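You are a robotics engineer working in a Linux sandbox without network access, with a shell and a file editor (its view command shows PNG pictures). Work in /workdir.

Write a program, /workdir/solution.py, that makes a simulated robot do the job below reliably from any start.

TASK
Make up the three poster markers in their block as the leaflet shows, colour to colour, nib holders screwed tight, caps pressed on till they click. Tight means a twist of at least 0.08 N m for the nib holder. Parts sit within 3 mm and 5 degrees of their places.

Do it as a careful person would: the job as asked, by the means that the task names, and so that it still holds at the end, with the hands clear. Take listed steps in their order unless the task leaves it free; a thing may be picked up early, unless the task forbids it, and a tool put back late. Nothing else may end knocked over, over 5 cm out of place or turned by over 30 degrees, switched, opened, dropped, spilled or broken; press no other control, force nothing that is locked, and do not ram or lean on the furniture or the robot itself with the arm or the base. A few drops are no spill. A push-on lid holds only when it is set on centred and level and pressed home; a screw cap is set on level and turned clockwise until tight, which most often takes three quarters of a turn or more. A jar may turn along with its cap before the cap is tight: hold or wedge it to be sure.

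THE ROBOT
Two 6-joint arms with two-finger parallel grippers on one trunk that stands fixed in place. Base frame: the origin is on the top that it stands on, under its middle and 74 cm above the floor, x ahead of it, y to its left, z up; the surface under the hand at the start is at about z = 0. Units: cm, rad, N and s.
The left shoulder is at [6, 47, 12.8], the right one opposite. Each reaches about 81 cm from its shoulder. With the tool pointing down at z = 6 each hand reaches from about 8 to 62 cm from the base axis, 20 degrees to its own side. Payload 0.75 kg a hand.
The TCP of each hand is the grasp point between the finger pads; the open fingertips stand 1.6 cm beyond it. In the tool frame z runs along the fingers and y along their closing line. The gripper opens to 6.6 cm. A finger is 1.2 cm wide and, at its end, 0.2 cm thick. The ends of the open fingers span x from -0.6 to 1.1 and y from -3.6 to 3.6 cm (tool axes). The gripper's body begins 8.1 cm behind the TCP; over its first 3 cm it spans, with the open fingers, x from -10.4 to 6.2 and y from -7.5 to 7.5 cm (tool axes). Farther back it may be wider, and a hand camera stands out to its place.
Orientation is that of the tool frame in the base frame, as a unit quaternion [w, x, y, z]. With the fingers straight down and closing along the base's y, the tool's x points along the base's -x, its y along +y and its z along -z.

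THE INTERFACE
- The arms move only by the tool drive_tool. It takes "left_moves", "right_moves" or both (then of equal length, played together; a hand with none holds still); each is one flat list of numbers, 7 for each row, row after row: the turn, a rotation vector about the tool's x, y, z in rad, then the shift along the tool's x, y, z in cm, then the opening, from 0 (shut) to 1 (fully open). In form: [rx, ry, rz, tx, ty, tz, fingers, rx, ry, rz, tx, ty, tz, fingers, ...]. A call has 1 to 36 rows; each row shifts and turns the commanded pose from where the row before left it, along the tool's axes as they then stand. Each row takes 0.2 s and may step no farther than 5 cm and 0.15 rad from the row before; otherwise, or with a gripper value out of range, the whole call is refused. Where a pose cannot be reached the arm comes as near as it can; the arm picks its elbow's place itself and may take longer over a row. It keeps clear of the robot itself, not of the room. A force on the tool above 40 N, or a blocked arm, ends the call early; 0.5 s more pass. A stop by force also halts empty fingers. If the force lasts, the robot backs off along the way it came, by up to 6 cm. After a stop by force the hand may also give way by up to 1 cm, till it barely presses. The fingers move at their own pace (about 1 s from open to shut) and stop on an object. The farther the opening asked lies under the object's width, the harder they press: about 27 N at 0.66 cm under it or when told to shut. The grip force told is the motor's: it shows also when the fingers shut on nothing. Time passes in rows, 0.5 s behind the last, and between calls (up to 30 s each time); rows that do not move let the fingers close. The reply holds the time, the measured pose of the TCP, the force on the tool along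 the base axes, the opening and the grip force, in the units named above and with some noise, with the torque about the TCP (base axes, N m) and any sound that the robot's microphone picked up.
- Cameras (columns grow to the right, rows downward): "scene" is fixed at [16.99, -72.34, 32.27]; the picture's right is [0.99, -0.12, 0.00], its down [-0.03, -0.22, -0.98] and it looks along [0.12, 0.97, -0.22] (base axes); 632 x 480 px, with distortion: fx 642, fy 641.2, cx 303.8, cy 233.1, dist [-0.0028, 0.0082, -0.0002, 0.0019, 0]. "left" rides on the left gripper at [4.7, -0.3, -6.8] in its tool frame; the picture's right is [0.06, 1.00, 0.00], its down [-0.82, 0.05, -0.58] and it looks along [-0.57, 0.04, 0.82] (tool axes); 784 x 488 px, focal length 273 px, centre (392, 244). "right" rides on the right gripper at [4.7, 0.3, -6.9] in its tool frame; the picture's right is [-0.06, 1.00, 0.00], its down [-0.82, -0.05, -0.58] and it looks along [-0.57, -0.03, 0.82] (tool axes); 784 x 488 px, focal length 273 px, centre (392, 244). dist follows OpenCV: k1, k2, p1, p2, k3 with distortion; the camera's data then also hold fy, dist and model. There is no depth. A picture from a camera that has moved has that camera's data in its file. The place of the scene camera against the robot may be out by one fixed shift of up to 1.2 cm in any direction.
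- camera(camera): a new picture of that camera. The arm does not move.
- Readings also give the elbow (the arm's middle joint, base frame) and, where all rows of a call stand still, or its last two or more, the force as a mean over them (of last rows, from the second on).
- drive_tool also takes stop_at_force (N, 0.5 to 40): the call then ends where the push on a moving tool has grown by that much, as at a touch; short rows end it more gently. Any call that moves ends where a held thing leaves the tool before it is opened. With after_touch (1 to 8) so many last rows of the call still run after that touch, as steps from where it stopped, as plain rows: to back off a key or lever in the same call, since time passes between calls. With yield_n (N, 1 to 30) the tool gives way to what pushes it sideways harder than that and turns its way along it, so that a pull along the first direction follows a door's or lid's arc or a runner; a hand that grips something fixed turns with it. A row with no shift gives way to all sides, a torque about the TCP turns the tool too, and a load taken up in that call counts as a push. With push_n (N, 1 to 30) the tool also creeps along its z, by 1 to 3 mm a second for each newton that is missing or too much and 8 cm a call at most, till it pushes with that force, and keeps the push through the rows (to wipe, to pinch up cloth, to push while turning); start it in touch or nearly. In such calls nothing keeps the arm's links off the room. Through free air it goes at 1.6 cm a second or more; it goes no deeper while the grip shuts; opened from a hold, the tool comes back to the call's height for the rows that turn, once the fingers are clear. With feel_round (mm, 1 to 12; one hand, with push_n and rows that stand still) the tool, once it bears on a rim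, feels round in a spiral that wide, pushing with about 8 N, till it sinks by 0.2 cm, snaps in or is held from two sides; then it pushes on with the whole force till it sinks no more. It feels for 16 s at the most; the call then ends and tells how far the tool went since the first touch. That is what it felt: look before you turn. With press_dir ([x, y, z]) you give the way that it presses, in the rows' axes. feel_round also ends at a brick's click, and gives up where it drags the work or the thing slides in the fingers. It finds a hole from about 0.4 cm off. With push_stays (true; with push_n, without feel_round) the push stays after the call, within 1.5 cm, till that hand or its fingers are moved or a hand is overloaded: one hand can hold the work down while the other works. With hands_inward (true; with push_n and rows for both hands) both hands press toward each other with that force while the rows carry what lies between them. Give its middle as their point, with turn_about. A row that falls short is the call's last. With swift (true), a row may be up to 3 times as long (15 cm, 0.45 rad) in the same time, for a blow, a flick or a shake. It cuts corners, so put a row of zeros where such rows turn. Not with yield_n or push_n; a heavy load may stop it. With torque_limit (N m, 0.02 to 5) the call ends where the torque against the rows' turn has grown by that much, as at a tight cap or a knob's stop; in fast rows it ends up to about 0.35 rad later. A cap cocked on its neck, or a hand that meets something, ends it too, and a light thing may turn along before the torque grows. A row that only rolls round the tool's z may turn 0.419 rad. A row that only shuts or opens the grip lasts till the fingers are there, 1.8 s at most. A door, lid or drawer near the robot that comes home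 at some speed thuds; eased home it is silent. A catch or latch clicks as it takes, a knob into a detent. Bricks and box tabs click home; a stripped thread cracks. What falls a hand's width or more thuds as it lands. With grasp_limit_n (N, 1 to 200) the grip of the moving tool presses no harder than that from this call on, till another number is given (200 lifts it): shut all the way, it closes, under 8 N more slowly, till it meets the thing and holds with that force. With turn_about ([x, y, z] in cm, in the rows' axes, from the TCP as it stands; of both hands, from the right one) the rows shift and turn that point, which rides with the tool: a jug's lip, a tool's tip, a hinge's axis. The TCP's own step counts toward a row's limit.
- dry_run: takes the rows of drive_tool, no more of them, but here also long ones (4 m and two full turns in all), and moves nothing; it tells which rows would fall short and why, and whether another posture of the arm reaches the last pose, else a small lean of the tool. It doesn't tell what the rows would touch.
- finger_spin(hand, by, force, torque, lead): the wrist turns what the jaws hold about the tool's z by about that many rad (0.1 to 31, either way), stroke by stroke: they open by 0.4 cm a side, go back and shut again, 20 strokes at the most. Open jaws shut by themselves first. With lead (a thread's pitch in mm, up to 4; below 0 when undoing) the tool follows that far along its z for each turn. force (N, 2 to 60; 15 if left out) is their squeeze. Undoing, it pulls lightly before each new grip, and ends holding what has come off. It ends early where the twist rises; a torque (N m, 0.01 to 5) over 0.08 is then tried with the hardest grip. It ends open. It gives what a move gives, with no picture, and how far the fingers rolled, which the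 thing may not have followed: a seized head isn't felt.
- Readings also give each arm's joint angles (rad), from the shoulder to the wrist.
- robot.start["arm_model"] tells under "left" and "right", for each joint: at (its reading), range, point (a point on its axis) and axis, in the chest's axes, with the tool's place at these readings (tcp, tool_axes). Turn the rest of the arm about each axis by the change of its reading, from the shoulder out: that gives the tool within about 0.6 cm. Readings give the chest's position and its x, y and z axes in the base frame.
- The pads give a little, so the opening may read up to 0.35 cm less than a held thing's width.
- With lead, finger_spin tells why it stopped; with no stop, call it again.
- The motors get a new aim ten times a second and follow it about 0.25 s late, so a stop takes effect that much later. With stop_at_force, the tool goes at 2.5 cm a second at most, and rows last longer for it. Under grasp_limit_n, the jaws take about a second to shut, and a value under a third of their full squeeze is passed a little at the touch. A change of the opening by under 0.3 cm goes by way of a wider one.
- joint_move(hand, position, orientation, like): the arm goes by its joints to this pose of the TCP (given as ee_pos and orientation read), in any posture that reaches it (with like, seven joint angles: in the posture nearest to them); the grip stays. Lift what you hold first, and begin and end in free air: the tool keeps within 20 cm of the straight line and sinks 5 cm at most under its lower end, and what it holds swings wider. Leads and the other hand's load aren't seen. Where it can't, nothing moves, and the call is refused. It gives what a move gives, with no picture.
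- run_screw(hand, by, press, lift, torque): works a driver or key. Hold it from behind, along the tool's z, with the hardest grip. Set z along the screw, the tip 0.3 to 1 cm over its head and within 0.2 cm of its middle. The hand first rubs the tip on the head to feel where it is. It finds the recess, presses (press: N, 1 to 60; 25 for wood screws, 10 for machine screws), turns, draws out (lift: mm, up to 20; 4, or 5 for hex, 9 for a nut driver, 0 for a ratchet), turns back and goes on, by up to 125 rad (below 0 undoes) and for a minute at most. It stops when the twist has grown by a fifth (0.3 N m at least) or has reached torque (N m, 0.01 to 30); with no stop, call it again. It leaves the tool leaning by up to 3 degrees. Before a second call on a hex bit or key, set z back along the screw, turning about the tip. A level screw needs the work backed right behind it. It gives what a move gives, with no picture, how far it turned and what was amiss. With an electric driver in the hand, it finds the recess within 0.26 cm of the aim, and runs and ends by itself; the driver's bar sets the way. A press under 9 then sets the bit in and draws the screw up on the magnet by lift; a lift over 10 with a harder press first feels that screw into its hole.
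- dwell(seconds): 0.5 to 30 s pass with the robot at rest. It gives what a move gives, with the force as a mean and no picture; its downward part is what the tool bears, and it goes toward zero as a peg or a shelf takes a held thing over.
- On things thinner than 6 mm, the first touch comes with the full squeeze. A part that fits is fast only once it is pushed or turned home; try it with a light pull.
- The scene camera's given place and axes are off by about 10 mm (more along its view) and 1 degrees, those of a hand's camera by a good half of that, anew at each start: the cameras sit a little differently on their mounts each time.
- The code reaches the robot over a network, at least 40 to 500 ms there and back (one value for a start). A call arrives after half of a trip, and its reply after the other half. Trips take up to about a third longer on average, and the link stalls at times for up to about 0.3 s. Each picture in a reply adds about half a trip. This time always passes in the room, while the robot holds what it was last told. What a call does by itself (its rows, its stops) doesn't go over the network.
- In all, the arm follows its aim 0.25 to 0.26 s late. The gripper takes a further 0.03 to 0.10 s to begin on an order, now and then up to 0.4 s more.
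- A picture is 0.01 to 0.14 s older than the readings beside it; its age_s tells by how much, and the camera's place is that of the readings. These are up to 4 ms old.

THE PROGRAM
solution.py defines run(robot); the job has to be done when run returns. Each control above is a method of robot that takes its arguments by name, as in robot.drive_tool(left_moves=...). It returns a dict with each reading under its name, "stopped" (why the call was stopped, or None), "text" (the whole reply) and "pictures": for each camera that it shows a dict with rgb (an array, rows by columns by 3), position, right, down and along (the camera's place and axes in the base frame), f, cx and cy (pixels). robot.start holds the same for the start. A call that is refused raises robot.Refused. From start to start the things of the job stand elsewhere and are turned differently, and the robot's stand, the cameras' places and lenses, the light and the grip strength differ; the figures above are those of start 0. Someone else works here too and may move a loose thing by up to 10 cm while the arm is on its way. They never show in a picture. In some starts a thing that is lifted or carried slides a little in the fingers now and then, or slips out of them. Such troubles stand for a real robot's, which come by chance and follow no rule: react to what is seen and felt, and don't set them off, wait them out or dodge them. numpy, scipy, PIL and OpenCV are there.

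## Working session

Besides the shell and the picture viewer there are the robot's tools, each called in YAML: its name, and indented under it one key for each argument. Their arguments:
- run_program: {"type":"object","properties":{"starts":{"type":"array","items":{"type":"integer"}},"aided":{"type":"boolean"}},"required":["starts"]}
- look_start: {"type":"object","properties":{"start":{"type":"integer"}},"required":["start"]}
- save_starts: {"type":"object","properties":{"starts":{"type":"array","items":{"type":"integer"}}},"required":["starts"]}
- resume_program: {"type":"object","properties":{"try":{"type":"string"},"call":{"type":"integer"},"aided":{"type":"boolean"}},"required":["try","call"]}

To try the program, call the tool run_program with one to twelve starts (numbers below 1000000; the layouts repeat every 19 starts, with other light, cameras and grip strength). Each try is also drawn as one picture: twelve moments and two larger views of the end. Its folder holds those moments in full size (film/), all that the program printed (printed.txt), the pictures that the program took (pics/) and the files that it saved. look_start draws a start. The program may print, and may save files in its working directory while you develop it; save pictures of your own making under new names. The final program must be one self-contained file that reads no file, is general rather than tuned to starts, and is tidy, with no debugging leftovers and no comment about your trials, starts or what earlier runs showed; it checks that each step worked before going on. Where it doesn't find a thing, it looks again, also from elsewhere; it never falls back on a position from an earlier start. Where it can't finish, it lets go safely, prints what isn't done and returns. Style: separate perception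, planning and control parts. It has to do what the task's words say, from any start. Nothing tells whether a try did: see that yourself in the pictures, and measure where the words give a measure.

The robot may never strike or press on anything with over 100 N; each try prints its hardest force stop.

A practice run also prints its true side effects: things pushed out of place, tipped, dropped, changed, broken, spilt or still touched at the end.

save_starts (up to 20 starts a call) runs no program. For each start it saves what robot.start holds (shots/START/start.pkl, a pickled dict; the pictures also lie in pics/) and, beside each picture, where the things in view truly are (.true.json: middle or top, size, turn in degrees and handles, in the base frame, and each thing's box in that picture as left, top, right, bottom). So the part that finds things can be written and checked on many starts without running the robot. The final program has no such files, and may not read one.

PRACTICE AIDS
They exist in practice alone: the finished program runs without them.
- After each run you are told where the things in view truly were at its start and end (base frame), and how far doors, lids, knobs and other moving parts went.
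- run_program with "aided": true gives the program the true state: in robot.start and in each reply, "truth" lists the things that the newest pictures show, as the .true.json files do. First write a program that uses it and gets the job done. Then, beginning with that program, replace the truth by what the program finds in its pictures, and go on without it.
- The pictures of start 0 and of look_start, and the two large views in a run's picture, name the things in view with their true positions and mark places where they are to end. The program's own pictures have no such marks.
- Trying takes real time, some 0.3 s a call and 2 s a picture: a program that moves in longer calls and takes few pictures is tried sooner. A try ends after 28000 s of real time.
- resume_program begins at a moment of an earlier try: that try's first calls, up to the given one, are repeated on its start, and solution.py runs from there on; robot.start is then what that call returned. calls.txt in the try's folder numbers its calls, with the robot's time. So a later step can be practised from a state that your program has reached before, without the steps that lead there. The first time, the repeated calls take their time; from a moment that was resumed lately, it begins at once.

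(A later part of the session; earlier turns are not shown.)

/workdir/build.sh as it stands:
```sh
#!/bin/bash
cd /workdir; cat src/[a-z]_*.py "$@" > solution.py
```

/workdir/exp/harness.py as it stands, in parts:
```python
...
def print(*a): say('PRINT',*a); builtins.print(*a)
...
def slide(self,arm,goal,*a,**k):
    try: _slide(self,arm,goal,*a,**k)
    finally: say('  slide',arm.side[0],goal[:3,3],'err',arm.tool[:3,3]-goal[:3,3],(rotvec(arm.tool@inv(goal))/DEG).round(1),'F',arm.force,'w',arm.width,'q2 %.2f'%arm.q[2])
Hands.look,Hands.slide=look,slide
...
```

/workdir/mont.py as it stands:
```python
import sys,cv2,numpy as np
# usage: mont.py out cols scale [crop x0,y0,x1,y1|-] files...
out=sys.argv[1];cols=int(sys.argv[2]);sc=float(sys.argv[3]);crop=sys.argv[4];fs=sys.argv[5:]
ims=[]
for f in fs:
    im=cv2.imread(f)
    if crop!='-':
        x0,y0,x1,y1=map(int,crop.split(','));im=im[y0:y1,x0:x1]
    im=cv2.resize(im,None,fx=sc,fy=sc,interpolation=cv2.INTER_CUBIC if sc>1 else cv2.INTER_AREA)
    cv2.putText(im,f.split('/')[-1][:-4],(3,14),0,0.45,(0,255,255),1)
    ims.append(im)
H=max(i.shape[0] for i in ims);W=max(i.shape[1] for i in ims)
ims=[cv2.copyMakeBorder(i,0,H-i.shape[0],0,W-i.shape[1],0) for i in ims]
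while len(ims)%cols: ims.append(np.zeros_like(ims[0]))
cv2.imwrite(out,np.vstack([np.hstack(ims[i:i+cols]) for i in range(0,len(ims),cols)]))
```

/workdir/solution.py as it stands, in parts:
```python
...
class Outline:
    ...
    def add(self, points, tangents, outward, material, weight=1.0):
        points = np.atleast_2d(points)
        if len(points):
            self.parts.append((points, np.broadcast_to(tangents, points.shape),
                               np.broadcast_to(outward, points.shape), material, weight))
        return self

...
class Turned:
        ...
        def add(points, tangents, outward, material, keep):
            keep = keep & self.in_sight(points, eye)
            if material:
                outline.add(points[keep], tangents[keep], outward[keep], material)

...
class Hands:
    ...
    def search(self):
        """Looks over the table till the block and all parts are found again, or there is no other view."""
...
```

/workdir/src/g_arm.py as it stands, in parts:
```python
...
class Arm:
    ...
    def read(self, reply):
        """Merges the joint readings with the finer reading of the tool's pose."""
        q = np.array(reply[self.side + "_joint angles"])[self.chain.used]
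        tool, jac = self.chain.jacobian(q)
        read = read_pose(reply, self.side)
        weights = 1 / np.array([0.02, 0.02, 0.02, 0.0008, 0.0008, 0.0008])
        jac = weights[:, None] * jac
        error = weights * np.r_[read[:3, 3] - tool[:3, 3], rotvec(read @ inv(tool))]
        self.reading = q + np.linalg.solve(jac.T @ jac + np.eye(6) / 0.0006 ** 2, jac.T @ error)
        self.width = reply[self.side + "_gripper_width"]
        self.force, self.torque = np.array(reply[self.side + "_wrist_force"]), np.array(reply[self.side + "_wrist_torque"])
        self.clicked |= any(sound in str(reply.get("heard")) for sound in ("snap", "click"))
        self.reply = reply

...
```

```bash
cd /workdir && grep -n "\.force" src/*.py exp/harness.py exp/drop.py | head; 
sed -i 's/        self.force, self.torque = np.array(reply\[self.side + "_wrist_force"\]), np.array(reply\[self.side + "_wrist_torque"\])/        self.torque = np.array(reply[self.side + "_wrist_torque"])/' src/g_arm.py
sed -i 's/arm\.force/np.array(arm.reply[arm.side + "_wrist_force"])/g; s/self\.force/np.array(self.reply[self.side + "_wrist_force"])/g' exp/harness.py
./build.sh && cat > exp/unused.py <<'E'
import ast,re,collections
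s=open('/workdir/solution.py').read(); t=ast.parse(s)
defs=set()
for n in ast.walk(t):
    if isinstance(n,(ast.FunctionDef,ast.ClassDef)): defs.add(n.name)
    if isinstance(n,ast.Name) and isinstance(n.ctx,ast.Store): defs.add(n.id)
    if isinstance(n,ast.Attribute) and isinstance(n.ctx,ast.Store): defs.add(n.attr)
loads=collections.Counter()
for n in ast.walk(t):
    if isinstance(n,ast.Name) and isinstance(n.ctx,ast.Load): loads[n.id]+=1
    if isinstance(n,ast.Attribute) and isinstance(n.ctx,ast.Load): loads[n.attr]+=1
print('unused',sorted(d for d in defs if not loads[d]))
for f in ast.walk(t):
    if isinstance(f,ast.FunctionDef):
        L={n.id for n in ast.walk(f) if isinstance(n,ast.Name) and isinstance(n.ctx,ast.Load)}
        S={n.id for n in ast.walk(f) if isinstance(n,ast.Name) and isinstance(n.ctx,ast.Store)}|{a.arg for a in f.args.args}
        u=S-L-{'_','self'}
        if u: print(f.name,u)
print('max line',max(map(len,s.splitlines())),len(s.splitlines()))
print([ (i,l) for i,l in enumerate(s.splitlines()) if re.search(r'truth|open\(|pickle|print\(|start \d|trial',l)])
E
./py exp/unused.py
```

```text
src/g_arm.py:50:        self.force, self.torque = np.array(reply[self.side + "_wrist_force"]), np.array(reply[self.side + "_wrist_torque"])
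exp/harness.py:63:    finally: say('  slide',arm.side[0],goal[:3,3],'err',arm.tool[:3,3]-goal[:3,3],(rotvec(arm.tool@inv(goal))/DEG).round(1),'F',arm.force,'w',arm.width,'q2 %.2f'%arm.q[2])
exp/harness.py:88:traced(Arm,'push',None,lambda s,r,f: say('  push',f,s.tool[:3,3],s.force))
unused ['_', '__str__']
max line 137 2386
[(2212, '                print(f"Setback: {setback}.")'), (2223, '                    print(f"Setback: {setback}.")'), (2224, '        print("Not done: " + ", ".join(self.undone()) + "." if self.undone() else "All three markers are made up.")')]
```

run_program:
  starts: [130,131,132,133,134,135,136,137,138,139,140,141]
  aided: false

```text
start 130: the program ran to its end; ended at 964 s after 443 calls; force stops 0; side effects: none; picture: runs/050_start130/film.png
truly, at the start (base frame, cm): marker block middle [14.4, 1.2, 1.7], turned -77.0 degrees; marker barrel middle [26.9, 31.7, 1.1], turned -92.0 degrees; ink cartridge middle [29.5, -13.4, 6.4], turned -88.0 degrees; marker barrel middle [28.2, 14.6, 1.1], turned -122.0 degrees; ink cartridge middle [29.6, -17.9, 6.4], turned -88.0 degrees; marker barrel middle [17.9, 24.1, 1.1], turned -68.0 degrees; ink cartridge middle [29.3, -8.9, 6.4], turned -88.0 degrees; nib holder middle [33.4, -28.2, 2.7], turned 121.0 degrees; marker cap middle [34.7, 4.2, 1.6], turned -175.0 degrees; nib holder middle [30.0, 4.4, 2.7], turned -121.0 degrees; marker cap middle [38.2, -0.4, 1.6], turned 49.0 degrees; nib holder middle [15.9, -28.9, 2.7], turned 69.0 degrees; marker cap middle [36.5, -15.0, 1.6], turned 40.0 degrees; cartridge holder middle [29.5, -13.4, 2.0], turned -88.0 degrees; marker leaflet middle [55.1, -7.2, 13.3], turned -99.0 degrees; memo cube middle [31.0, -37.0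, 2.5], turned -94.0 degrees
truly, at the end (base frame, cm): marker block middle [14.4, 1.2, 1.7], turned -78.0 degrees; marker barrel middle [13.1, 7.3, 5.9], turned 102.0 degrees; marker barrel middle [14.4, 1.2, 5.9], turned 102.0 degrees; marker barrel middle [15.7, -4.8, 5.9], turned 101.0 degrees; nib holder middle [13.1, 7.3, 12.7], turned -37.0 degrees; marker cap middle [13.1, 7.3, 14.7], turned 166.0 degrees; nib holder middle [14.4, 1.2, 12.7], turned -170.0 degrees; marker cap middle [14.4, 1.2, 14.7], turned 78.0 degrees; nib holder middle [15.7, -4.8, 12.7], turned 40.0 degrees; marker cap middle [15.7, -4.8, 14.7], turned 98.0 degrees; memo cube middle [31.0, -37.0, 2.5], turned -94.0 degrees; memo cube middle [30.5, -46.5, 2.5], turned -96.0 degrees; memo cube middle [21.5, -36.5, 2.5], turned -87.0 degrees; memo cube middle [21.0, -46.0, 2.5], turned -85.0 degrees; divider middle [36.6, -61.0, 2.3], turned -90.0 degrees; display base middle [24.5, -65.0, 1.8], turned -90.0 degrees
All three markers are made up.

start 131: the program ran to its end; ended at 837 s after 458 calls; force stops 0; side effects: none; picture: runs/050_start131/film.png
truly, at the start (base frame, cm): marker block middle [33.5, 3.1, 1.7], turned 82.0 degrees; marker barrel middle [36.0, 34.4, 1.1], turned -110.0 degrees; ink cartridge middle [40.3, -19.4, 6.4], turned -84.0 degrees; marker barrel middle [27.4, 21.9, 1.1], turned -105.0 degrees; ink cartridge middle [40.8, -23.8, 6.4], turned -84.0 degrees; marker barrel middle [22.1, 30.4, 1.1], turned -100.0 degrees; ink cartridge middle [39.9, -14.9, 6.4], turned -84.0 degrees; nib holder middle [18.2, -0.2, 2.7], turned -128.0 degrees; marker cap middle [23.0, -7.0, 1.6], turned 132.0 degrees; nib holder middle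 [45.2, 15.8, 2.7], turned 30.0 degrees; marker cap middle [7.2, -10.2, 1.6], turned 87.0 degrees; nib holder middle [47.6, -13.4, 2.7], turned -108.0 degrees; marker cap middle [12.3, -15.1, 1.6], turned 118.0 degrees; cartridge holder middle [40.3, -19.4, 2.0], turned -84.0 degrees; memo cube middle [36.0, -32.0, 2.5], turned -94.0 degrees; memo cube middle [26.5, -31.5, 2.5], turned -87.0 degrees
truly, at the end (base frame, cm): marker block middle [33.5, 3.1, 1.7], turned 82.0 degrees; marker barrel middle [32.6, -3.1, 5.9], turned -99.0 degrees; marker barrel middle [33.5, 3.1, 5.9], turned -98.0 degrees; marker barrel middle [34.3, 9.2, 5.9], turned -98.0 degrees; nib holder middle [32.6, -3.1, 12.7], turned -147.0 degrees; marker cap middle [32.6, -3.1, 14.7], turned 113.0 degrees; nib holder middle [33.5, 3.1, 12.7], turned 22.0 degrees; marker cap middle [33.5, 3.1, 14.7], turned 117.0 degrees; nib holder middle [34.3, 9.2, 12.7], turned -40.0 degrees; marker cap middle [34.3, 9.2, 14.7], turned 153.0 degrees; memo cube middle [26.0, -41.0, 2.5], turned -85.0 degrees; memo cube middle [35.5, -41.5, 2.5], turned -96.0 degrees; memo cube middle [26.5, -31.5, 2.5], turned -87.0 degrees; memo cube middle [36.0, -32.0, 2.5], turned -94.0 degrees; divider middle [41.6, -56.0, 2.3], turned -90.0 degrees; display base middle [29.5, -60.0, 1.8], turned -90.0 degrees
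Setback: the blue cap is not where it was.
All three markers are made up.

start 132: the program ran to its end; ended at 858 s after 428 calls; force stops 0; side effects: none; picture: runs/050_start132/film.png
truly, at the start (base frame, cm): marker block middle [12.5, -22.2, 1.7], turned -65.0 degrees; marker barrel middle [17.7, 17.8, 1.1], turned -69.0 degrees; ink cartridge middle [37.7, -21.9, 6.4], turned -100.0 degrees; marker barrel middle [18.4, 7.9, 1.1], turned -80.0 degrees; ink cartridge middle [36.9, -26.4, 6.4], turned -100.0 degrees; marker barrel middle [34.0, 17.6, 1.1], turned -99.0 degrees; ink cartridge middle [38.4, -17.5, 6.4], turned -100.0 degrees; nib holder middle [42.9, -0.4, 2.7], turned -123.0 degrees; marker cap middle [33.3, -7.3, 1.6], turned 136.0 degrees; nib holder middle [32.1, 5.0, 2.7], turned -73.0 degrees; marker cap middle [26.3, -14.9, 1.6], turned -116.0 degrees; nib holder middle [25.4, -1.6, 2.7], turned -19.0 degrees; marker cap middle [27.4, -9.2, 1.6], turned -50.0 degrees; memo cube middle [36.0, -42.0, 2.5], turned -94.0 degrees; memo cube middle [26.5, -41.5, 2.5], turned -87.0 degrees; memo cube middle [35.5, -51.5, 2.5], turned -96.0 degrees
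truly, at the end (base frame, cm): marker block middle [12.4, -22.1, 1.7], turned -65.0 degrees; marker barrel middle [9.8, -16.5, 5.9], turned -156.0 degrees; ink cartridge middle [9.8, -16.5, 7.0], turned -59.0 degrees; marker barrel middle [12.4, -22.1, 5.9], turned -157.0 degrees; marker barrel middle [15.0, -27.7, 5.9], turned -156.0 degrees; ink cartridge middle [15.0, -27.8, 7.0], turned -94.0 degrees; nib holder middle [9.8, -16.5, 12.7], turned -77.0 degrees; marker cap middle [9.8, -16.5, 14.7], turned 176.0 degrees; nib holder middle [12.4, -22.1, 12.7], turned 98.0 degrees; marker cap middle [12.4, -22.1, 14.7], turned -109.0 degrees; nib holder middle [15.0, -27.7, 12.7], turned -29.0 degrees; marker cap middle [15.0, -27.7, 14.7], turned -57.0 degrees; memo cube middle [26.5, -41.5, 2.5], turned -87.0 degrees; memo cube middle [36.0, -42.0, 2.5], turned -94.0 degrees; memo cube middle [26.0, -51.0, 2.5], turned -85.0 degrees; memo cube middle [35.5, -51.5, 2.5], turned -96.0 degrees
All three markers are made up.

start 133: the program ran to its end; ended at 779 s after 450 calls; force stops 0; side effects: none; picture: runs/050_start133/film.png
truly, at the start (base frame, cm): marker block middle [24.8, 9.0, 1.7], turned 165.0 degrees; marker barrel middle [32.2, 35.0, 1.1], turned -85.0 degrees; ink cartridge middle [30.9, -19.4, 6.4], turned -75.0 degrees; marker barrel middle [17.8, 21.4, 1.1], turned -116.0 degrees; ink cartridge middle [32.1, -23.8, 6.4], turned -75.0 degrees; marker barrel middle [38.3, 28.3, 1.1], turned -104.0 degrees; ink cartridge middle [29.7, -15.1, 6.4], turned -75.0 degrees; nib holder middle [22.9, -10.1, 2.7], turned -55.0 degrees; marker cap middle [46.6, 0.8, 1.6], turned 56.0 degrees; nib holder middle [29.9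, -6.6, 2.7], turned 134.0 degrees; marker cap middle [46.1, 5.6, 1.6], turned 71.0 degrees; nib holder middle [9.9, 0.5, 2.7], turned 100.0 degrees; marker cap middle [36.0, -3.9, 1.6], turned -21.0 degrees; cartridge holder middle [30.9, -19.4, 2.0], turned -75.0 degrees; memo cube middle [36.0, -32.0, 2.5], turned -94.0 degrees; memo cube middle [26.5, -31.5, 2.5], turned -87.0 degrees
truly, at the end (base frame, cm): marker block middle [24.8, 9.0, 1.7], turned 162.0 degrees; marker barrel middle [30.7, 7.2, 5.9], turned -108.0 degrees; marker barrel middle [24.8, 9.0, 5.9], turned 162.0 degrees; marker barrel middle [18.9, 10.9, 5.9], turned 71.0 degrees; nib holder middle [30.7, 7.2, 12.7], turned -42.0 degrees; marker cap middle [30.7, 7.2, 14.7], turned 50.0 degrees; nib holder middle [24.8, 9.0, 12.7], turned -63.0 degrees; marker cap middle [24.8, 9.0, 14.7], turned 144.0 degrees; nib holder middle [18.9, 10.9, 12.7], turned -7.0 degrees; marker cap middle [18.9, 10.9, 14.7], turned 127.0 degrees; memo cube middle [26.0, -41.0, 2.5], turned -85.0 degrees; memo cube middle [35.5, -41.5, 2.5], turned -96.0 degrees; memo cube middle [26.5, -31.5, 2.5], turned -87.0 degrees; memo cube middle [36.0, -32.0, 2.5], turned -94.0 degrees; divider middle [41.6, -56.0, 2.3], turned -90.0 degrees; display base middle [29.5, -60.0, 1.8], turned -90.0 degrees
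All three markers are made up.

start 134: the program ran to its end; ended at 1006 s after 586 calls; force stops 0; side effects: none; picture: runs/050_start134/film.png
truly, at the start (base frame, cm): marker block middle [33.0, 8.1, 1.7], turned -88.0 degrees; marker barrel middle [28.8, 41.7, 1.1], turned -76.0 degrees; ink cartridge middle [37.9, -11.0, 6.4], turned -90.0 degrees; marker barrel middle [19.6, 21.2, 1.1], turned -100.0 degrees; ink cartridge middle [37.9, -15.5, 6.4], turned -90.0 degrees; marker barrel middle [18.9, 33.8, 1.1], turned -98.0 degrees; ink cartridge middle [37.9, -6.5, 6.4], turned -90.0 degrees; nib holder middle [24.7, 6.6, 2.7], turned -1.0 degrees; marker cap middle [22.9, 11.0, 1.6], turned -63.0 degrees; nib holder middle [16.0, -16.0, 2.7], turned -91.0 degrees; marker cap middle [22.2, -9.0, 1.6], turned 58.0 degrees; nib holder middle [52.7, -23.2, 2.7], turned -56.0 degrees; marker cap middle [22.1, -17.5, 1.6], turned -127.0 degrees; memo cube middle [26.5, -26.5, 2.5], turned -87.0 degrees; cartridge holder middle [37.9, -11.0, 2.0], turned -90.0 degrees; memo cube middle [36.0, -27.0, 2.5], turned -94.0 degrees
truly, at the end (base frame, cm): marker block middle [32.9, 8.1, 1.7], turned -88.0 degrees; marker barrel middle [32.8, 14.3, 5.9], turned -89.0 degrees; marker barrel middle [32.9, 8.1, 5.9], turned -178.0 degrees; marker barrel middle [33.1, 1.9, 5.9], turned -90.0 degrees; nib holder middle [32.8, 14.3, 12.7], turned 157.0 degrees; marker cap middle [32.8, 14.3, 14.7], turned 29.0 degrees; nib holder middle [32.9, 8.1, 12.7], turned -104.0 degrees; marker cap middle [32.9, 8.1, 14.7], turned -136.0 degrees; nib holder middle [33.1, 1.9, 12.7], turned -42.0 degrees; marker cap middle [33.1, 1.9, 14.7],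 turned -145.0 degrees; memo cube middle [26.0, -36.0, 2.5], turned -85.0 degrees; memo cube middle [35.5, -36.5, 2.5], turned -96.0 degrees; memo cube middle [26.5, -26.5, 2.5], turned -87.0 degrees; display base middle [29.5, -55.0, 1.8], turned -90.0 degrees; memo cube middle [36.0, -27.0, 2.5], turned -94.0 degrees; divider middle [41.6, -51.0, 2.3], turned -90.0 degrees
Setback: the red cartridge does not go in.
Setback: the green cartridge does not go in.
All three markers are made up.

start 135: the program ran to its end; ended at 800 s after 449 calls; force stops 0; side effects: none; picture: runs/050_start135/film.png
truly, at the start (base frame, cm): marker block middle [28.5, 4.0, 1.7], turned 128.0 degrees; marker barrel middle [18.5, 28.7, 1.1], turned -78.0 degrees; ink cartridge middle [39.0, -18.5, 6.4], turned -67.0 degrees; marker barrel middle [37.2, 21.1, 1.1], turned -106.0 degrees; ink cartridge middle [40.8, -22.7, 6.4], turned -67.0 degrees; marker barrel middle [40.2, 28.3, 1.1], turned -114.0 degrees; ink cartridge middle [37.3, -14.4, 6.4], turned -67.0 degrees; nib holder middle [48.5, -12.6, 2.7], turned -34.0 degrees; marker cap middle [47.7, -34.4, 1.6], turned 178.0 degrees; nib holder middle [27.9, -10.9, 2.7], turned -44.0 degrees; marker cap middle [11.5, -10.4, 1.6], turned 158.0 degrees; nib holder middle [49.5, 8.3, 2.7], turned 32.0 degrees; marker cap middle [25.3, -17.3, 1.6], turned -118.0 degrees; cartridge holder middle [39.0, -18.5, 2.0], turned -67.0 degrees; memo cube middle [26.5, -31.5, 2.5], turned -87.0 degrees; memo cube middle [36.0, -32.0, 2.5], turned -94.0 degrees
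truly, at the end (base frame, cm): marker block middle [28.5, 4.0, 1.7], turned 126.0 degrees; marker barrel middle [32.2, -1.0, 5.9], turned 126.0 degrees; marker barrel middle [28.5, 4.1, 5.9], turned -54.0 degrees; marker barrel middle [24.9, 9.0, 5.9], turned -55.0 degrees; nib holder middle [32.2, -1.0, 12.7], turned -173.0 degrees; marker cap middle [32.2, -1.0, 14.7], turned -124.0 degrees; nib holder middle [28.5, 4.1, 12.7], turned -31.0 degrees; marker cap middle [28.5, 4.1, 14.7], turned 60.0 degrees; nib holder middle [24.9, 9.0, 12.7], turned -156.0 degrees; marker cap middle [24.9, 9.0, 14.7], turned 87.0 degrees; memo cube middle [26.0, -41.0, 2.5], turned -85.0 degrees; memo cube middle [35.5, -41.5, 2.5], turned -96.0 degrees; memo cube middle [26.5, -31.5, 2.5], turned -87.0 degrees; memo cube middle [36.0, -32.0, 2.5], turned -94.0 degrees; display base middle [29.5, -60.0, 1.8], turned -90.0 degrees; divider middle [41.6, -56.0, 2.3], turned -90.0 degrees
All three markers are made up.

start 136: the program ran to its end; ended at 891 s after 453 calls; force stops 0; side effects: none; picture: runs/050_start136/film.png
truly, at the start (base frame, cm): marker block middle [27.3, 15.3, 1.7], turned -21.0 degrees; marker barrel middle [27.7, 39.0, 1.1], turned -97.0 degrees; ink cartridge middle [39.9, -15.3, 6.4], turned -101.0 degrees; marker barrel middle [27.1, 28.3, 1.1], turned -90.0 degrees; ink cartridge middle [39.0, -19.7, 6.4], turned -101.0 degrees; marker barrel middle [42.2, 26.0, 1.1], turned -88.0 degrees; ink cartridge middle [40.8, -10.9, 6.4], turned -101.0 degrees; nib holder middle [31.0, 3.8, 2.7], turned -161.0 degrees; marker cap middle [23.5, 4.3, 1.6], turned 93.0 degrees; nib holder middle [25.6, -6.2, 2.7], turned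 156.0 degrees; marker cap middle [29.3, -15.1, 1.6], turned 156.0 degrees; nib holder middle [15.5, -10.4, 2.7], turned -173.0 degrees; marker cap middle [36.3, 0.1, 1.6], turned -60.0 degrees; cartridge holder middle [39.9, -15.3, 2.0], turned -101.0 degrees; memo cube middle [36.0, -27.0, 2.5], turned -94.0 degrees; memo cube middle [26.5, -26.5, 2.5], turned -87.0 degrees
truly, at the end (base frame, cm): marker block middle [27.3, 15.3, 1.7], turned -21.0 degrees; marker barrel middle [21.5, 17.5, 5.9], turned -22.0 degrees; marker barrel middle [27.3, 15.3, 5.9], turned 159.0 degrees; marker barrel middle [33.0, 13.1, 5.9], turned 158.0 degrees; nib holder middle [21.5, 17.5, 12.7], turned -165.0 degrees; marker cap middle [21.5, 17.5, 14.7], turned 85.0 degrees; nib holder middle [27.3, 15.3, 12.7], turned -177.0 degrees; marker cap middle [27.3, 15.3, 14.7], turned 179.0 degrees; nib holder middle [33.0, 13.1, 12.7], turned 63.0 degrees; marker cap middle [33.0, 13.1, 14.7], turned -48.0 degrees; memo cube middle [26.0, -36.0, 2.5], turned -85.0 degrees; memo cube middle [35.5, -36.5, 2.5], turned -96.0 degrees; memo cube middle [26.5, -26.5, 2.5], turned -87.0 degrees; display base middle [29.5, -55.0, 1.8], turned -90.0 degrees; memo cube middle [36.0, -27.0, 2.5], turned -94.0 degrees; divider middle [41.6, -51.0, 2.3], turned -90.0 degrees
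All three markers are made up.

start 137: the program ran to its end; ended at 1189 s after 574 calls; force stops 0; side effects: none; picture: runs/050_start137/film.png
truly, at the start (base frame, cm): marker block middle [26.7, -7.9, 1.7], turned -71.0 degrees; marker barrel middle [37.8, 34.5, 1.1], turned -73.0 degrees; ink cartridge middle [39.9, -18.0, 6.4], turned -99.0 degrees; marker barrel middle [34.2, 11.0, 1.1], turned -55.0 degrees; ink cartridge middle [39.2, -22.4, 6.4], turned -99.0 degrees; marker barrel middle [19.5, 14.3, 1.1], turned -63.0 degrees; ink cartridge middle [40.6, -13.5, 6.4], turned -99.0 degrees; nib holder middle [20.4, 7.2, 2.7], turned 99.0 degrees; marker cap middle [47.9, -21.2, 1.6], turned 86.0 degrees; nib holder middle [35.3, 17.9, 2.7], turned 9.0 degrees; marker cap middle [46.7, -6.9, 1.6], turned 52.0 degrees; nib holder middle [39.8, 3.9, 2.7], turned 59.0 degrees; marker cap middle [9.2, -16.1, 1.6], turned 25.0 degrees; cartridge holder middle [39.9, -18.0, 2.0], turned -99.0 degrees; memo cube middle [26.5, -31.5, 2.5], turned -87.0 degrees; memo cube middle [36.0, -32.0, 2.5], turned -94.0 degrees
truly, at the end (base frame, cm): marker block middle [26.7, -7.9, 1.7], turned -71.0 degrees; marker barrel middle [24.7, -2.1, 5.9], turned 109.0 degrees; marker barrel middle [26.7, -7.9, 5.9], turned -73.0 degrees; marker barrel middle [28.6, -13.8, 5.9], turned -164.0 degrees; nib holder middle [25.9, -1.4, 13.8], turned 88.0 degrees; marker cap middle [47.9, -21.2, 1.6], turned 86.0 degrees; nib holder middle [26.7, -7.9, 12.7], turned -68.0 degrees; marker cap middle [46.7, -6.9, 1.6], turned 52.0 degrees; nib holder middle [28.6, -13.8, 12.7], turned 50.0 degrees; marker cap middle [9.2, -16.1, 1.6], turned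 25.0 degrees; memo cube middle [26.0, -41.0, 2.5], turned -85.0 degrees; memo cube middle [35.5, -41.5, 2.5], turned -96.0 degrees; memo cube middle [26.5, -31.5, 2.5], turned -87.0 degrees; memo cube middle [36.0, -32.0, 2.5], turned -94.0 degrees; display base middle [29.5, -60.0, 1.8], turned -90.0 degrees; divider middle [41.6, -56.0, 2.3], turned -90.0 degrees
Setback: the green barrel is not where it was.
Setback: the red nib holder is not in its place.
Setback: the red nib holder is not in its place.
Setback: the red nib holder is not in its place.
Setback: the red nib holder is not in its place.
Setback: the red nib holder is not in its place.
Not done: red nib holder, red cap, green cap, blue cap.

start 138: the program ran to its end; ended at 784 s after 451 calls; force stops 0; side effects: none; picture: runs/050_start138/film.png
truly, at the start (base frame, cm): marker block middle [14.6, -2.6, 1.7], turned -71.0 degrees; marker barrel middle [19.8, 33.8, 1.1], turned -78.0 degrees; ink cartridge middle [41.5, -11.3, 6.4], turned -86.0 degrees; marker barrel middle [33.3, 22.2, 1.1], turned -98.0 degrees; ink cartridge middle [41.9, -15.8, 6.4], turned -86.0 degrees; marker barrel middle [32.8, 33.4, 1.1], turned -110.0 degrees; ink cartridge middle [41.2, -6.8, 6.4], turned -86.0 degrees; nib holder middle [12.4, -21.1, 2.7], turned 153.0 degrees; marker cap middle [46.6, 8.9, 1.6], turned -122.0 degrees; nib holder middle [17.5, 14.1, 2.7], turned -122.0 degrees; marker cap middle [42.5, 0.1, 1.6], turned 63.0 degrees; nib holder middle [35.4, 3.9, 2.7], turned 162.0 degrees; marker cap middle [33.6, -9.1, 1.6], turned 130.0 degrees; cartridge holder middle [41.5, -11.3, 2.0], turned -86.0 degrees; memo cube middle [36.0, -27.0, 2.5], turned -94.0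 degrees; memo cube middle [26.5, -26.5, 2.5], turned -87.0 degrees
truly, at the end (base frame, cm): marker block middle [14.6, -2.6, 1.7], turned -72.0 degrees; marker barrel middle [12.7, 3.3, 5.9], turned 107.0 degrees; marker barrel middle [14.6, -2.6, 5.9], turned 107.0 degrees; marker barrel middle [16.5, -8.6, 5.9], turned 107.0 degrees; nib holder middle [12.7, 3.3, 12.7], turned 144.0 degrees; marker cap middle [12.7, 3.3, 14.7], turned -169.0 degrees; nib holder middle [14.6, -2.6, 12.7], turned -141.0 degrees; marker cap middle [14.6, -2.6, 14.7], turned 51.0 degrees; nib holder middle [16.5, -8.6, 12.7], turned 14.0 degrees; marker cap middle [16.5, -8.6, 14.7], turned -179.0 degrees; memo cube middle [26.0, -36.0, 2.5], turned -85.0 degrees; memo cube middle [35.5, -36.5, 2.5], turned -96.0 degrees; memo cube middle [26.5, -26.5, 2.5], turned -87.0 degrees; display base middle [29.5, -55.0, 1.8], turned -90.0 degrees; memo cube middle [36.0, -27.0, 2.5], turned -94.0 degrees; divider middle [41.6, -51.0, 2.3], turned -90.0 degrees
All three markers are made up.

start 139: the program ran to its end; ended at 701 s after 416 calls; force stops 0; side effects: none; picture: runs/050_start139/film.png
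truly, at the start (base frame, cm): marker block middle [20.0, 17.5, 1.7], turned -52.0 degrees; marker barrel middle [34.5, 46.1, 1.1], turned -80.0 degrees; ink cartridge middle [40.4, -9.7, 6.4], turned -91.0 degrees; marker barrel middle [39.8, 31.4, 1.1], turned -92.0 degrees; ink cartridge middle [40.3, -14.2, 6.4], turned -91.0 degrees; marker barrel middle [20.3, 35.3, 1.1], turned -75.0 degrees; ink cartridge middle [40.5, -5.2, 6.4], turned -91.0 degrees; nib holder middle [36.9, 22.5, 2.7], turned -3.0 degrees; marker cap middle [48.2, 22.9, 1.6], turned 56.0 degrees; nib holder middle [39.0, 13.2, 2.7], turned 146.0 degrees; marker cap middle [37.6, 2.6, 1.6], turned 18.0 degrees; nib holder middle [48.2, 14.5, 2.7], turned -158.0 degrees; marker cap middle [30.9, -3.6, 1.6], turned 53.0 degrees; cartridge holder middle [40.4, -9.7, 2.0], turned -91.0 degrees; memo cube middle [26.5, -21.5, 2.5], turned -87.0 degrees; memo cube middle [36.0, -22.0, 2.5], turned -94.0 degrees
truly, at the end (base frame, cm): marker block middle [19.9, 17.4, 1.7], turned -53.0 degrees; marker barrel middle [16.2, 22.4, 5.9], turned -54.0 degrees; marker barrel middle [19.9, 17.4, 5.9], turned 125.0 degrees; marker barrel middle [23.6, 12.5, 5.9], turned -54.0 degrees; nib holder middle [16.2, 22.4, 12.7], turned -26.0 degrees; marker cap middle [16.2, 22.4, 14.7], turned 0.0 degrees; nib holder middle [19.9, 17.4, 12.7], turned 123.0 degrees; marker cap middle [19.9, 17.4, 14.7], turned 2.0 degrees; nib holder middle [23.6, 12.5, 12.7], turned -180.0 degrees; marker cap middle [23.6, 12.5, 14.7], turned 51.0 degrees; memo cube middle [26.0, -31.0, 2.5], turned -85.0 degrees; display base middle [29.5, -50.0, 1.8], turned -90.0 degrees; memo cube middle [35.5, -31.5, 2.5],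 turned -96.0 degrees; divider middle [41.6, -46.0, 2.3], turned -90.0 degrees; divider middle [41.6, -50.0, 2.3], turned -90.0 degrees; divider holder middle [41.5, -50.0, 0.8], turned -90.0 degrees
All three markers are made up.

start 140: the program ran to its end; ended at 777 s after 425 calls; force stops 0; side effects: none; picture: runs/050_start140/film.png
truly, at the start (base frame, cm): marker block middle [22.8, 8.2, 1.7], turned -83.0 degrees; marker barrel middle [20.0, 33.6, 1.1], turned -115.0 degrees; ink cartridge middle [33.1, -14.7, 6.4], turned -86.0 degrees; marker barrel middle [25.8, 22.0, 1.1], turned -84.0 degrees; ink cartridge middle [33.4, -19.2, 6.4], turned -86.0 degrees; marker barrel middle [32.5, 28.4, 1.1], turned -102.0 degrees; ink cartridge middle [32.7, -10.2, 6.4], turned -86.0 degrees; nib holder middle [7.0, 9.7, 2.7], turned -151.0 degrees; marker cap middle [36.0, 3.3, 1.6], turned -167.0 degrees; nib holder middle [23.2, -8.9, 2.7], turned -66.0 degrees; marker cap middle [26.4, -23.6, 1.6], turned 154.0 degrees; nib holder middle [40.2, -19.2, 2.7], turned -16.0 degrees; marker cap middle [35.3, -1.2, 1.6], turned -9.0 degrees; marker leaflet middle [51.9, 16.7, 13.3], turned -95.0 degrees; cartridge holder middle [33.1, -14.7, 2.0], turned -86.0 degrees; memo cube middle [31.0, -32.0, 2.5], turned -94.0 degrees
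truly, at the end (base frame, cm): marker block middle [22.8, 8.2, 1.7], turned -83.0 degrees; marker barrel middle [22.1, 14.3, 5.9], turned 95.0 degrees; marker barrel middle [22.8, 8.2, 5.9], turned 95.0 degrees; marker barrel middle [23.5, 2.0, 5.9], turned 96.0 degrees; nib holder middle [22.1, 14.3, 12.7], turned 135.0 degrees; marker cap middle [22.1, 14.3, 14.7], turned 173.0 degrees; nib holder middle [22.8, 8.2, 12.7], turned 104.0 degrees; marker cap middle [22.8, 8.2, 14.7], turned 7.0 degrees; nib holder middle [23.5, 2.0, 12.7], turned 35.0 degrees; marker cap middle [23.5, 2.0, 14.7], turned -18.0 degrees; memo cube middle [30.5, -41.5, 2.5], turned -96.0 degrees; memo cube middle [31.0, -32.0, 2.5], turned -94.0 degrees; memo cube middle [21.5, -31.5, 2.5], turned -87.0 degrees; divider middle [36.6, -56.0, 2.3], turned -90.0 degrees; display base middle [24.5, -60.0, 1.8], turned -90.0 degrees; divider middle [36.6, -60.0, 2.3], turned -90.0 degrees
All three markers are made up.

start 141: the program ran to its end; ended at 835 s after 483 calls; force stops 0; side effects: none; picture: runs/050_start141/film.png
truly, at the start (base frame, cm): marker block middle [39.3, 9.0, 1.7], turned -4.0 degrees; marker barrel middle [19.2, 31.5, 1.1], turned -81.0 degrees; ink cartridge middle [32.7, -17.5, 6.4], turned -63.0 degrees; marker barrel middle [35.4, 17.7, 1.1], turned -77.0 degrees; ink cartridge middle [34.7, -21.5, 6.4], turned -63.0 degrees; marker barrel middle [33.6, 26.5, 1.1], turned -90.0 degrees; ink cartridge middle [30.6, -13.5, 6.4], turned -63.0 degrees; nib holder middle [43.2, -11.4, 2.7], turned -92.0 degrees; marker cap middle [21.5, -13.2, 1.6], turned 87.0 degrees; nib holder middle [17.9, 21.4, 2.7], turned -101.0 degrees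; marker cap middle [16.4, -4.3, 1.6], turned 166.0 degrees; nib holder middle [45.0, -1.3, 2.7], turned 92.0 degrees; marker cap middle [22.6, 0.5, 1.6], turned 114.0 degrees; cartridge holder middle [32.7, -17.5, 2.0], turned -63.0 degrees; memo cube middle [36.0, -32.0, 2.5], turned -94.0 degrees; memo cube middle [26.5, -31.5, 2.5], turned -87.0 degrees
truly, at the end (base frame, cm): marker block middle [39.3, 9.0, 1.7], turned -5.0 degrees; marker barrel middle [33.1, 9.6, 5.9], turned -97.0 degrees; marker barrel middle [39.3, 9.0, 5.9], turned 174.0 degrees; marker barrel middle [45.4, 8.4, 5.9], turned 174.0 degrees; nib holder middle [33.1, 9.6, 12.7], turned -72.0 degrees; marker cap middle [33.1, 9.6, 14.7], turned 117.0 degrees; nib holder middle [39.3, 9.0, 12.7], turned -86.0 degrees; marker cap middle [39.3, 9.0, 14.7], turned -172.0 degrees; nib holder middle [45.4, 8.4, 12.7], turned 96.0 degrees; marker cap middle [45.4, 8.4, 14.7], turned 127.0 degrees; memo cube middle [26.0, -41.0, 2.5], turned -85.0 degrees; memo cube middle [35.5, -41.5, 2.5], turned -96.0 degrees; memo cube middle [26.5, -31.5, 2.5], turned -87.0 degrees; memo cube middle [36.0, -32.0, 2.5], turned -94.0 degrees; divider middle [41.6, -56.0, 2.3], turned -90.0 degrees; display base middle [29.5, -60.0, 1.8], turned -90.0 degrees
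Setback: the red barrel is not where it was.
All three markers are made up.
```

```bash
cd /workdir && cp solution.py solution_050.py && cp -r src bak/src_050 && ls runs/050_start137 && ls runs/050_start137/pics | grep png | tr '\n' ' ' && head -c 1500 runs/050_start137/calls.txt; cat runs/050_start137/printed.txt | tail -20
```

```text
calls.txt
film
film.png
pics
printed.txt
solution.py
000_left.png 000_right.png 000_scene.png 003_left.png 004_right.png 009_left.png 011_left.png 014_left.png 016_left.png 019_left.png 023_right.png 025_right.png 028_right.png 030_right.png 033_right.png 038_left.png 046_left.png 048_left.png 051_left.png 053_left.png 056_left.png 059_left.png 068_left.png 075_left.png 079_right.png 087_right.png 089_right.png 101_right.png 105_left.png 113_left.png 120_left.png 124_right.png 131_right.png 133_right.png 144_right.png 148_left.png 158_left.png 160_left.png 170_left.png 174_right.png 181_right.png 183_right.png 193_right.png 195_right.png 204_right.png 206_right.png 216_right.png 218_right.png 224_right.png 226_right.png 234_right.png 236_right.png 245_right.png 247_right.png 257_right.png 260_right.png 309_right.png 312_left.png 320_left.png 323_left.png 334_left.png 337_right.png 391_right.png 393_right.png 402_right.png 404_right.png 416_right.png 422_right.png 424_right.png 427_right.png 429_right.png 431_right.png 434_left.png 436_left.png 438_left.png 440_left.png 442_left.png 446_right.png 448_right.png 450_right.png 452_right.png 454_right.png 457_left.png 459_left.png 462_left.png 464_left.png 466_left.png 469_left.png 474_left.png 476_left.png 479_left.png 481_left.png 483_left.png 486_right.png 488_right.png 490_right.png 492_right.png 494_right.png 497_left.png 500_left.png 502_left.png 504_left.png 506_left.png 509_right.png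 511_right.png 513_right.png 515_right.png 518_right.png 521_left.png 526_left.png 528_left.png 530_left.png 532_left.png 534_left.png 538_right.png 540_right.png 542_right.png 544_right.png 546_right.png 549_left.png 551_left.png 553_left.png 555_left.png 557_left.png 561_right.png 563_right.png 565_right.png 567_right.png 569_right.png 572_left.png 577_left.png 579_left.png 582_left.png 584_left.png 586_left.png 589_right.png 591_right.png 593_right.png 595_right.png 597_right.png 600_left.png 602_left.png 604_left.png 606_left.png 609_left.png 612_right.png 614_right.png 616_right.png 618_right.png 620_right.png 623_left.png 1 1.2 s drive_tool
2 2.4 s drive_tool
3 2.5 s camera
4 2.7 s camera
5 6.1 s drive_tool
6 12.2 s drive_tool
7 12.3 s camera
8 15.0 s drive_tool
9 15.1 s camera
10 18.8 s drive_tool
11 18.9 s camera
12 22.2 s drive_tool
13 22.3 s camera
14 27.0 s drive_tool
15 27.1 s camera
16 30.8 s drive_tool
17 35.1 s drive_tool
18 35.2 s camera
19 37.8 s drive_tool
20 37.9 s camera
21 41.6 s drive_tool
22 41.7 s camera
23 45.0 s drive_tool
24 45.1 s camera
25 49.8 s drive_tool
26 49.9 s camera
27 63.4 s drive_tool
28 70.8 s drive_tool
29 71.0 s camera
30 71.8 s drive_tool
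31 73.4 s drive_tool
32 75.5 s drive_tool
33 76.3 s drive_tool
34 81.3 s drive_tool
35 81.4 s camera
36 84.1 s drive_tool
37 84.2 s camera
38 87.9 s drive_tool
39 88.0 s camera
40 91.3 s drive_tool
41 91.4 s camera
42 96.1 s drive_tool
43 96.2 s camera
44 104.7 s drive_tool
45 104.8 s camera
46 106.3 s drive_tool
47 107.7 s drive_tool
48 109.1 s drive_tool
49 110.3 s drive_tool
50 111.9 s drive_tool
51 118.7 s drive_tool
52 118.8 s camera
53 120.3 s drive_tool
54 122.1 s drive_tool
55 122.9 s drive_tool
56 124.1 s drive_tool
57 125.7 s drive_tool
58 125.8 s camera
59 132.2 s drive_tool
60 138.1 s drive_tool
61 138.2 s camera
62 139.7 s drive_tool
63 141.2 s drive_tool
64 142.6 s drive_tool
65 143.8 s drive_tool
66 145.4 s drive_tool
67 150.5 s drive_tool
68 150.7 s camera
69 152.4 s drive_tool
70 152.4 s camera
71 154.0 s drive_tool
72 155.4 s drive_tool
73 156.8 s drive_tool
74 158.9 s drive_tool
75 169.6 s drive_tool
76 Setback: the green barrel is not where it was.
Setback: the red nib holder is not in its place.
Setback: the red nib holder is not in its place.
Setback: the red nib holder is not in its place.
Setback: the red nib holder is not in its place.
Setback: the red nib holder is not in its place.
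Not done: red nib holder, red cap, green cap, blue cap.
```

View /workdir/runs/050_start137/film.png

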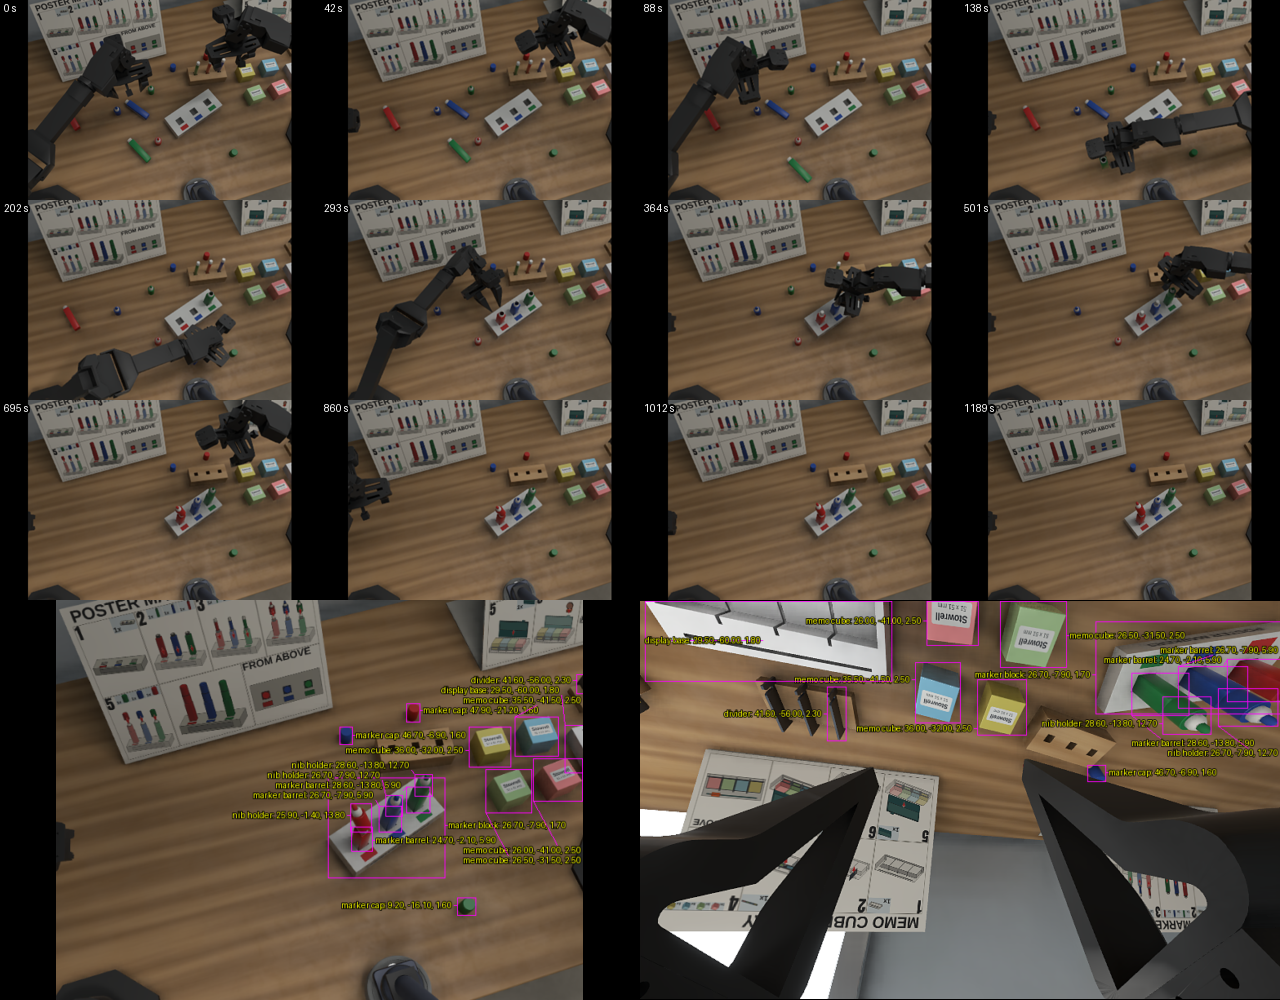

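```bash
cd /workdir && P=runs/050_start137/pics; ./py mont.py view/a.png 2 1 - $P/393_right.png $P/402_right.png $P/404_right.png $P/416_right.png $P/469_left.png $P/422_right.png; grep -n camera runs/050_start137/calls.txt | sed -n 55,66p; sed -n 352,385p runs/050_start137/calls.txt
```

```text
272:272 513.6 s camera
280:280 527.2 s camera
282:282 529.0 s camera
293:293 543.8 s camera
296:296 554.4 s camera
347:347 638.1 s camera
349:349 646.1 s camera
357:357 659.0 s camera
359:359 660.9 s camera
371:371 677.4 s camera
377:377 688.1 s camera
379:379 690.9 s camera
352 650.6 s drive_tool
353 652.0 s drive_tool
354 653.2 s drive_tool
355 654.8 s drive_tool
356 658.9 s drive_tool
357 659.0 s camera
358 660.8 s drive_tool
359 660.9 s camera
360 662.4 s drive_tool
361 663.8 s drive_tool
362 665.2 s drive_tool
363 667.2 s drive_tool
364 668.7 s drive_tool
365 670.1 s drive_tool
366 671.5 s drive_tool
367 673.5 s drive_tool
368 674.6 s drive_tool
369 675.6 s drive_tool
370 677.3 s drive_tool
371 677.4 s camera
372 679.0 s drive_tool
373 680.6 s drive_tool
374 682.5 s drive_tool
375 683.8 s drive_tool
376 688.0 s drive_tool
377 688.1 s camera
378 690.8 s drive_tool
379 690.9 s camera
380 694.6 s drive_tool
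381 694.7 s camera
382 698.0 s drive_tool
383 698.1 s camera
384 702.9 s drive_tool
385 703.0 s camera
```

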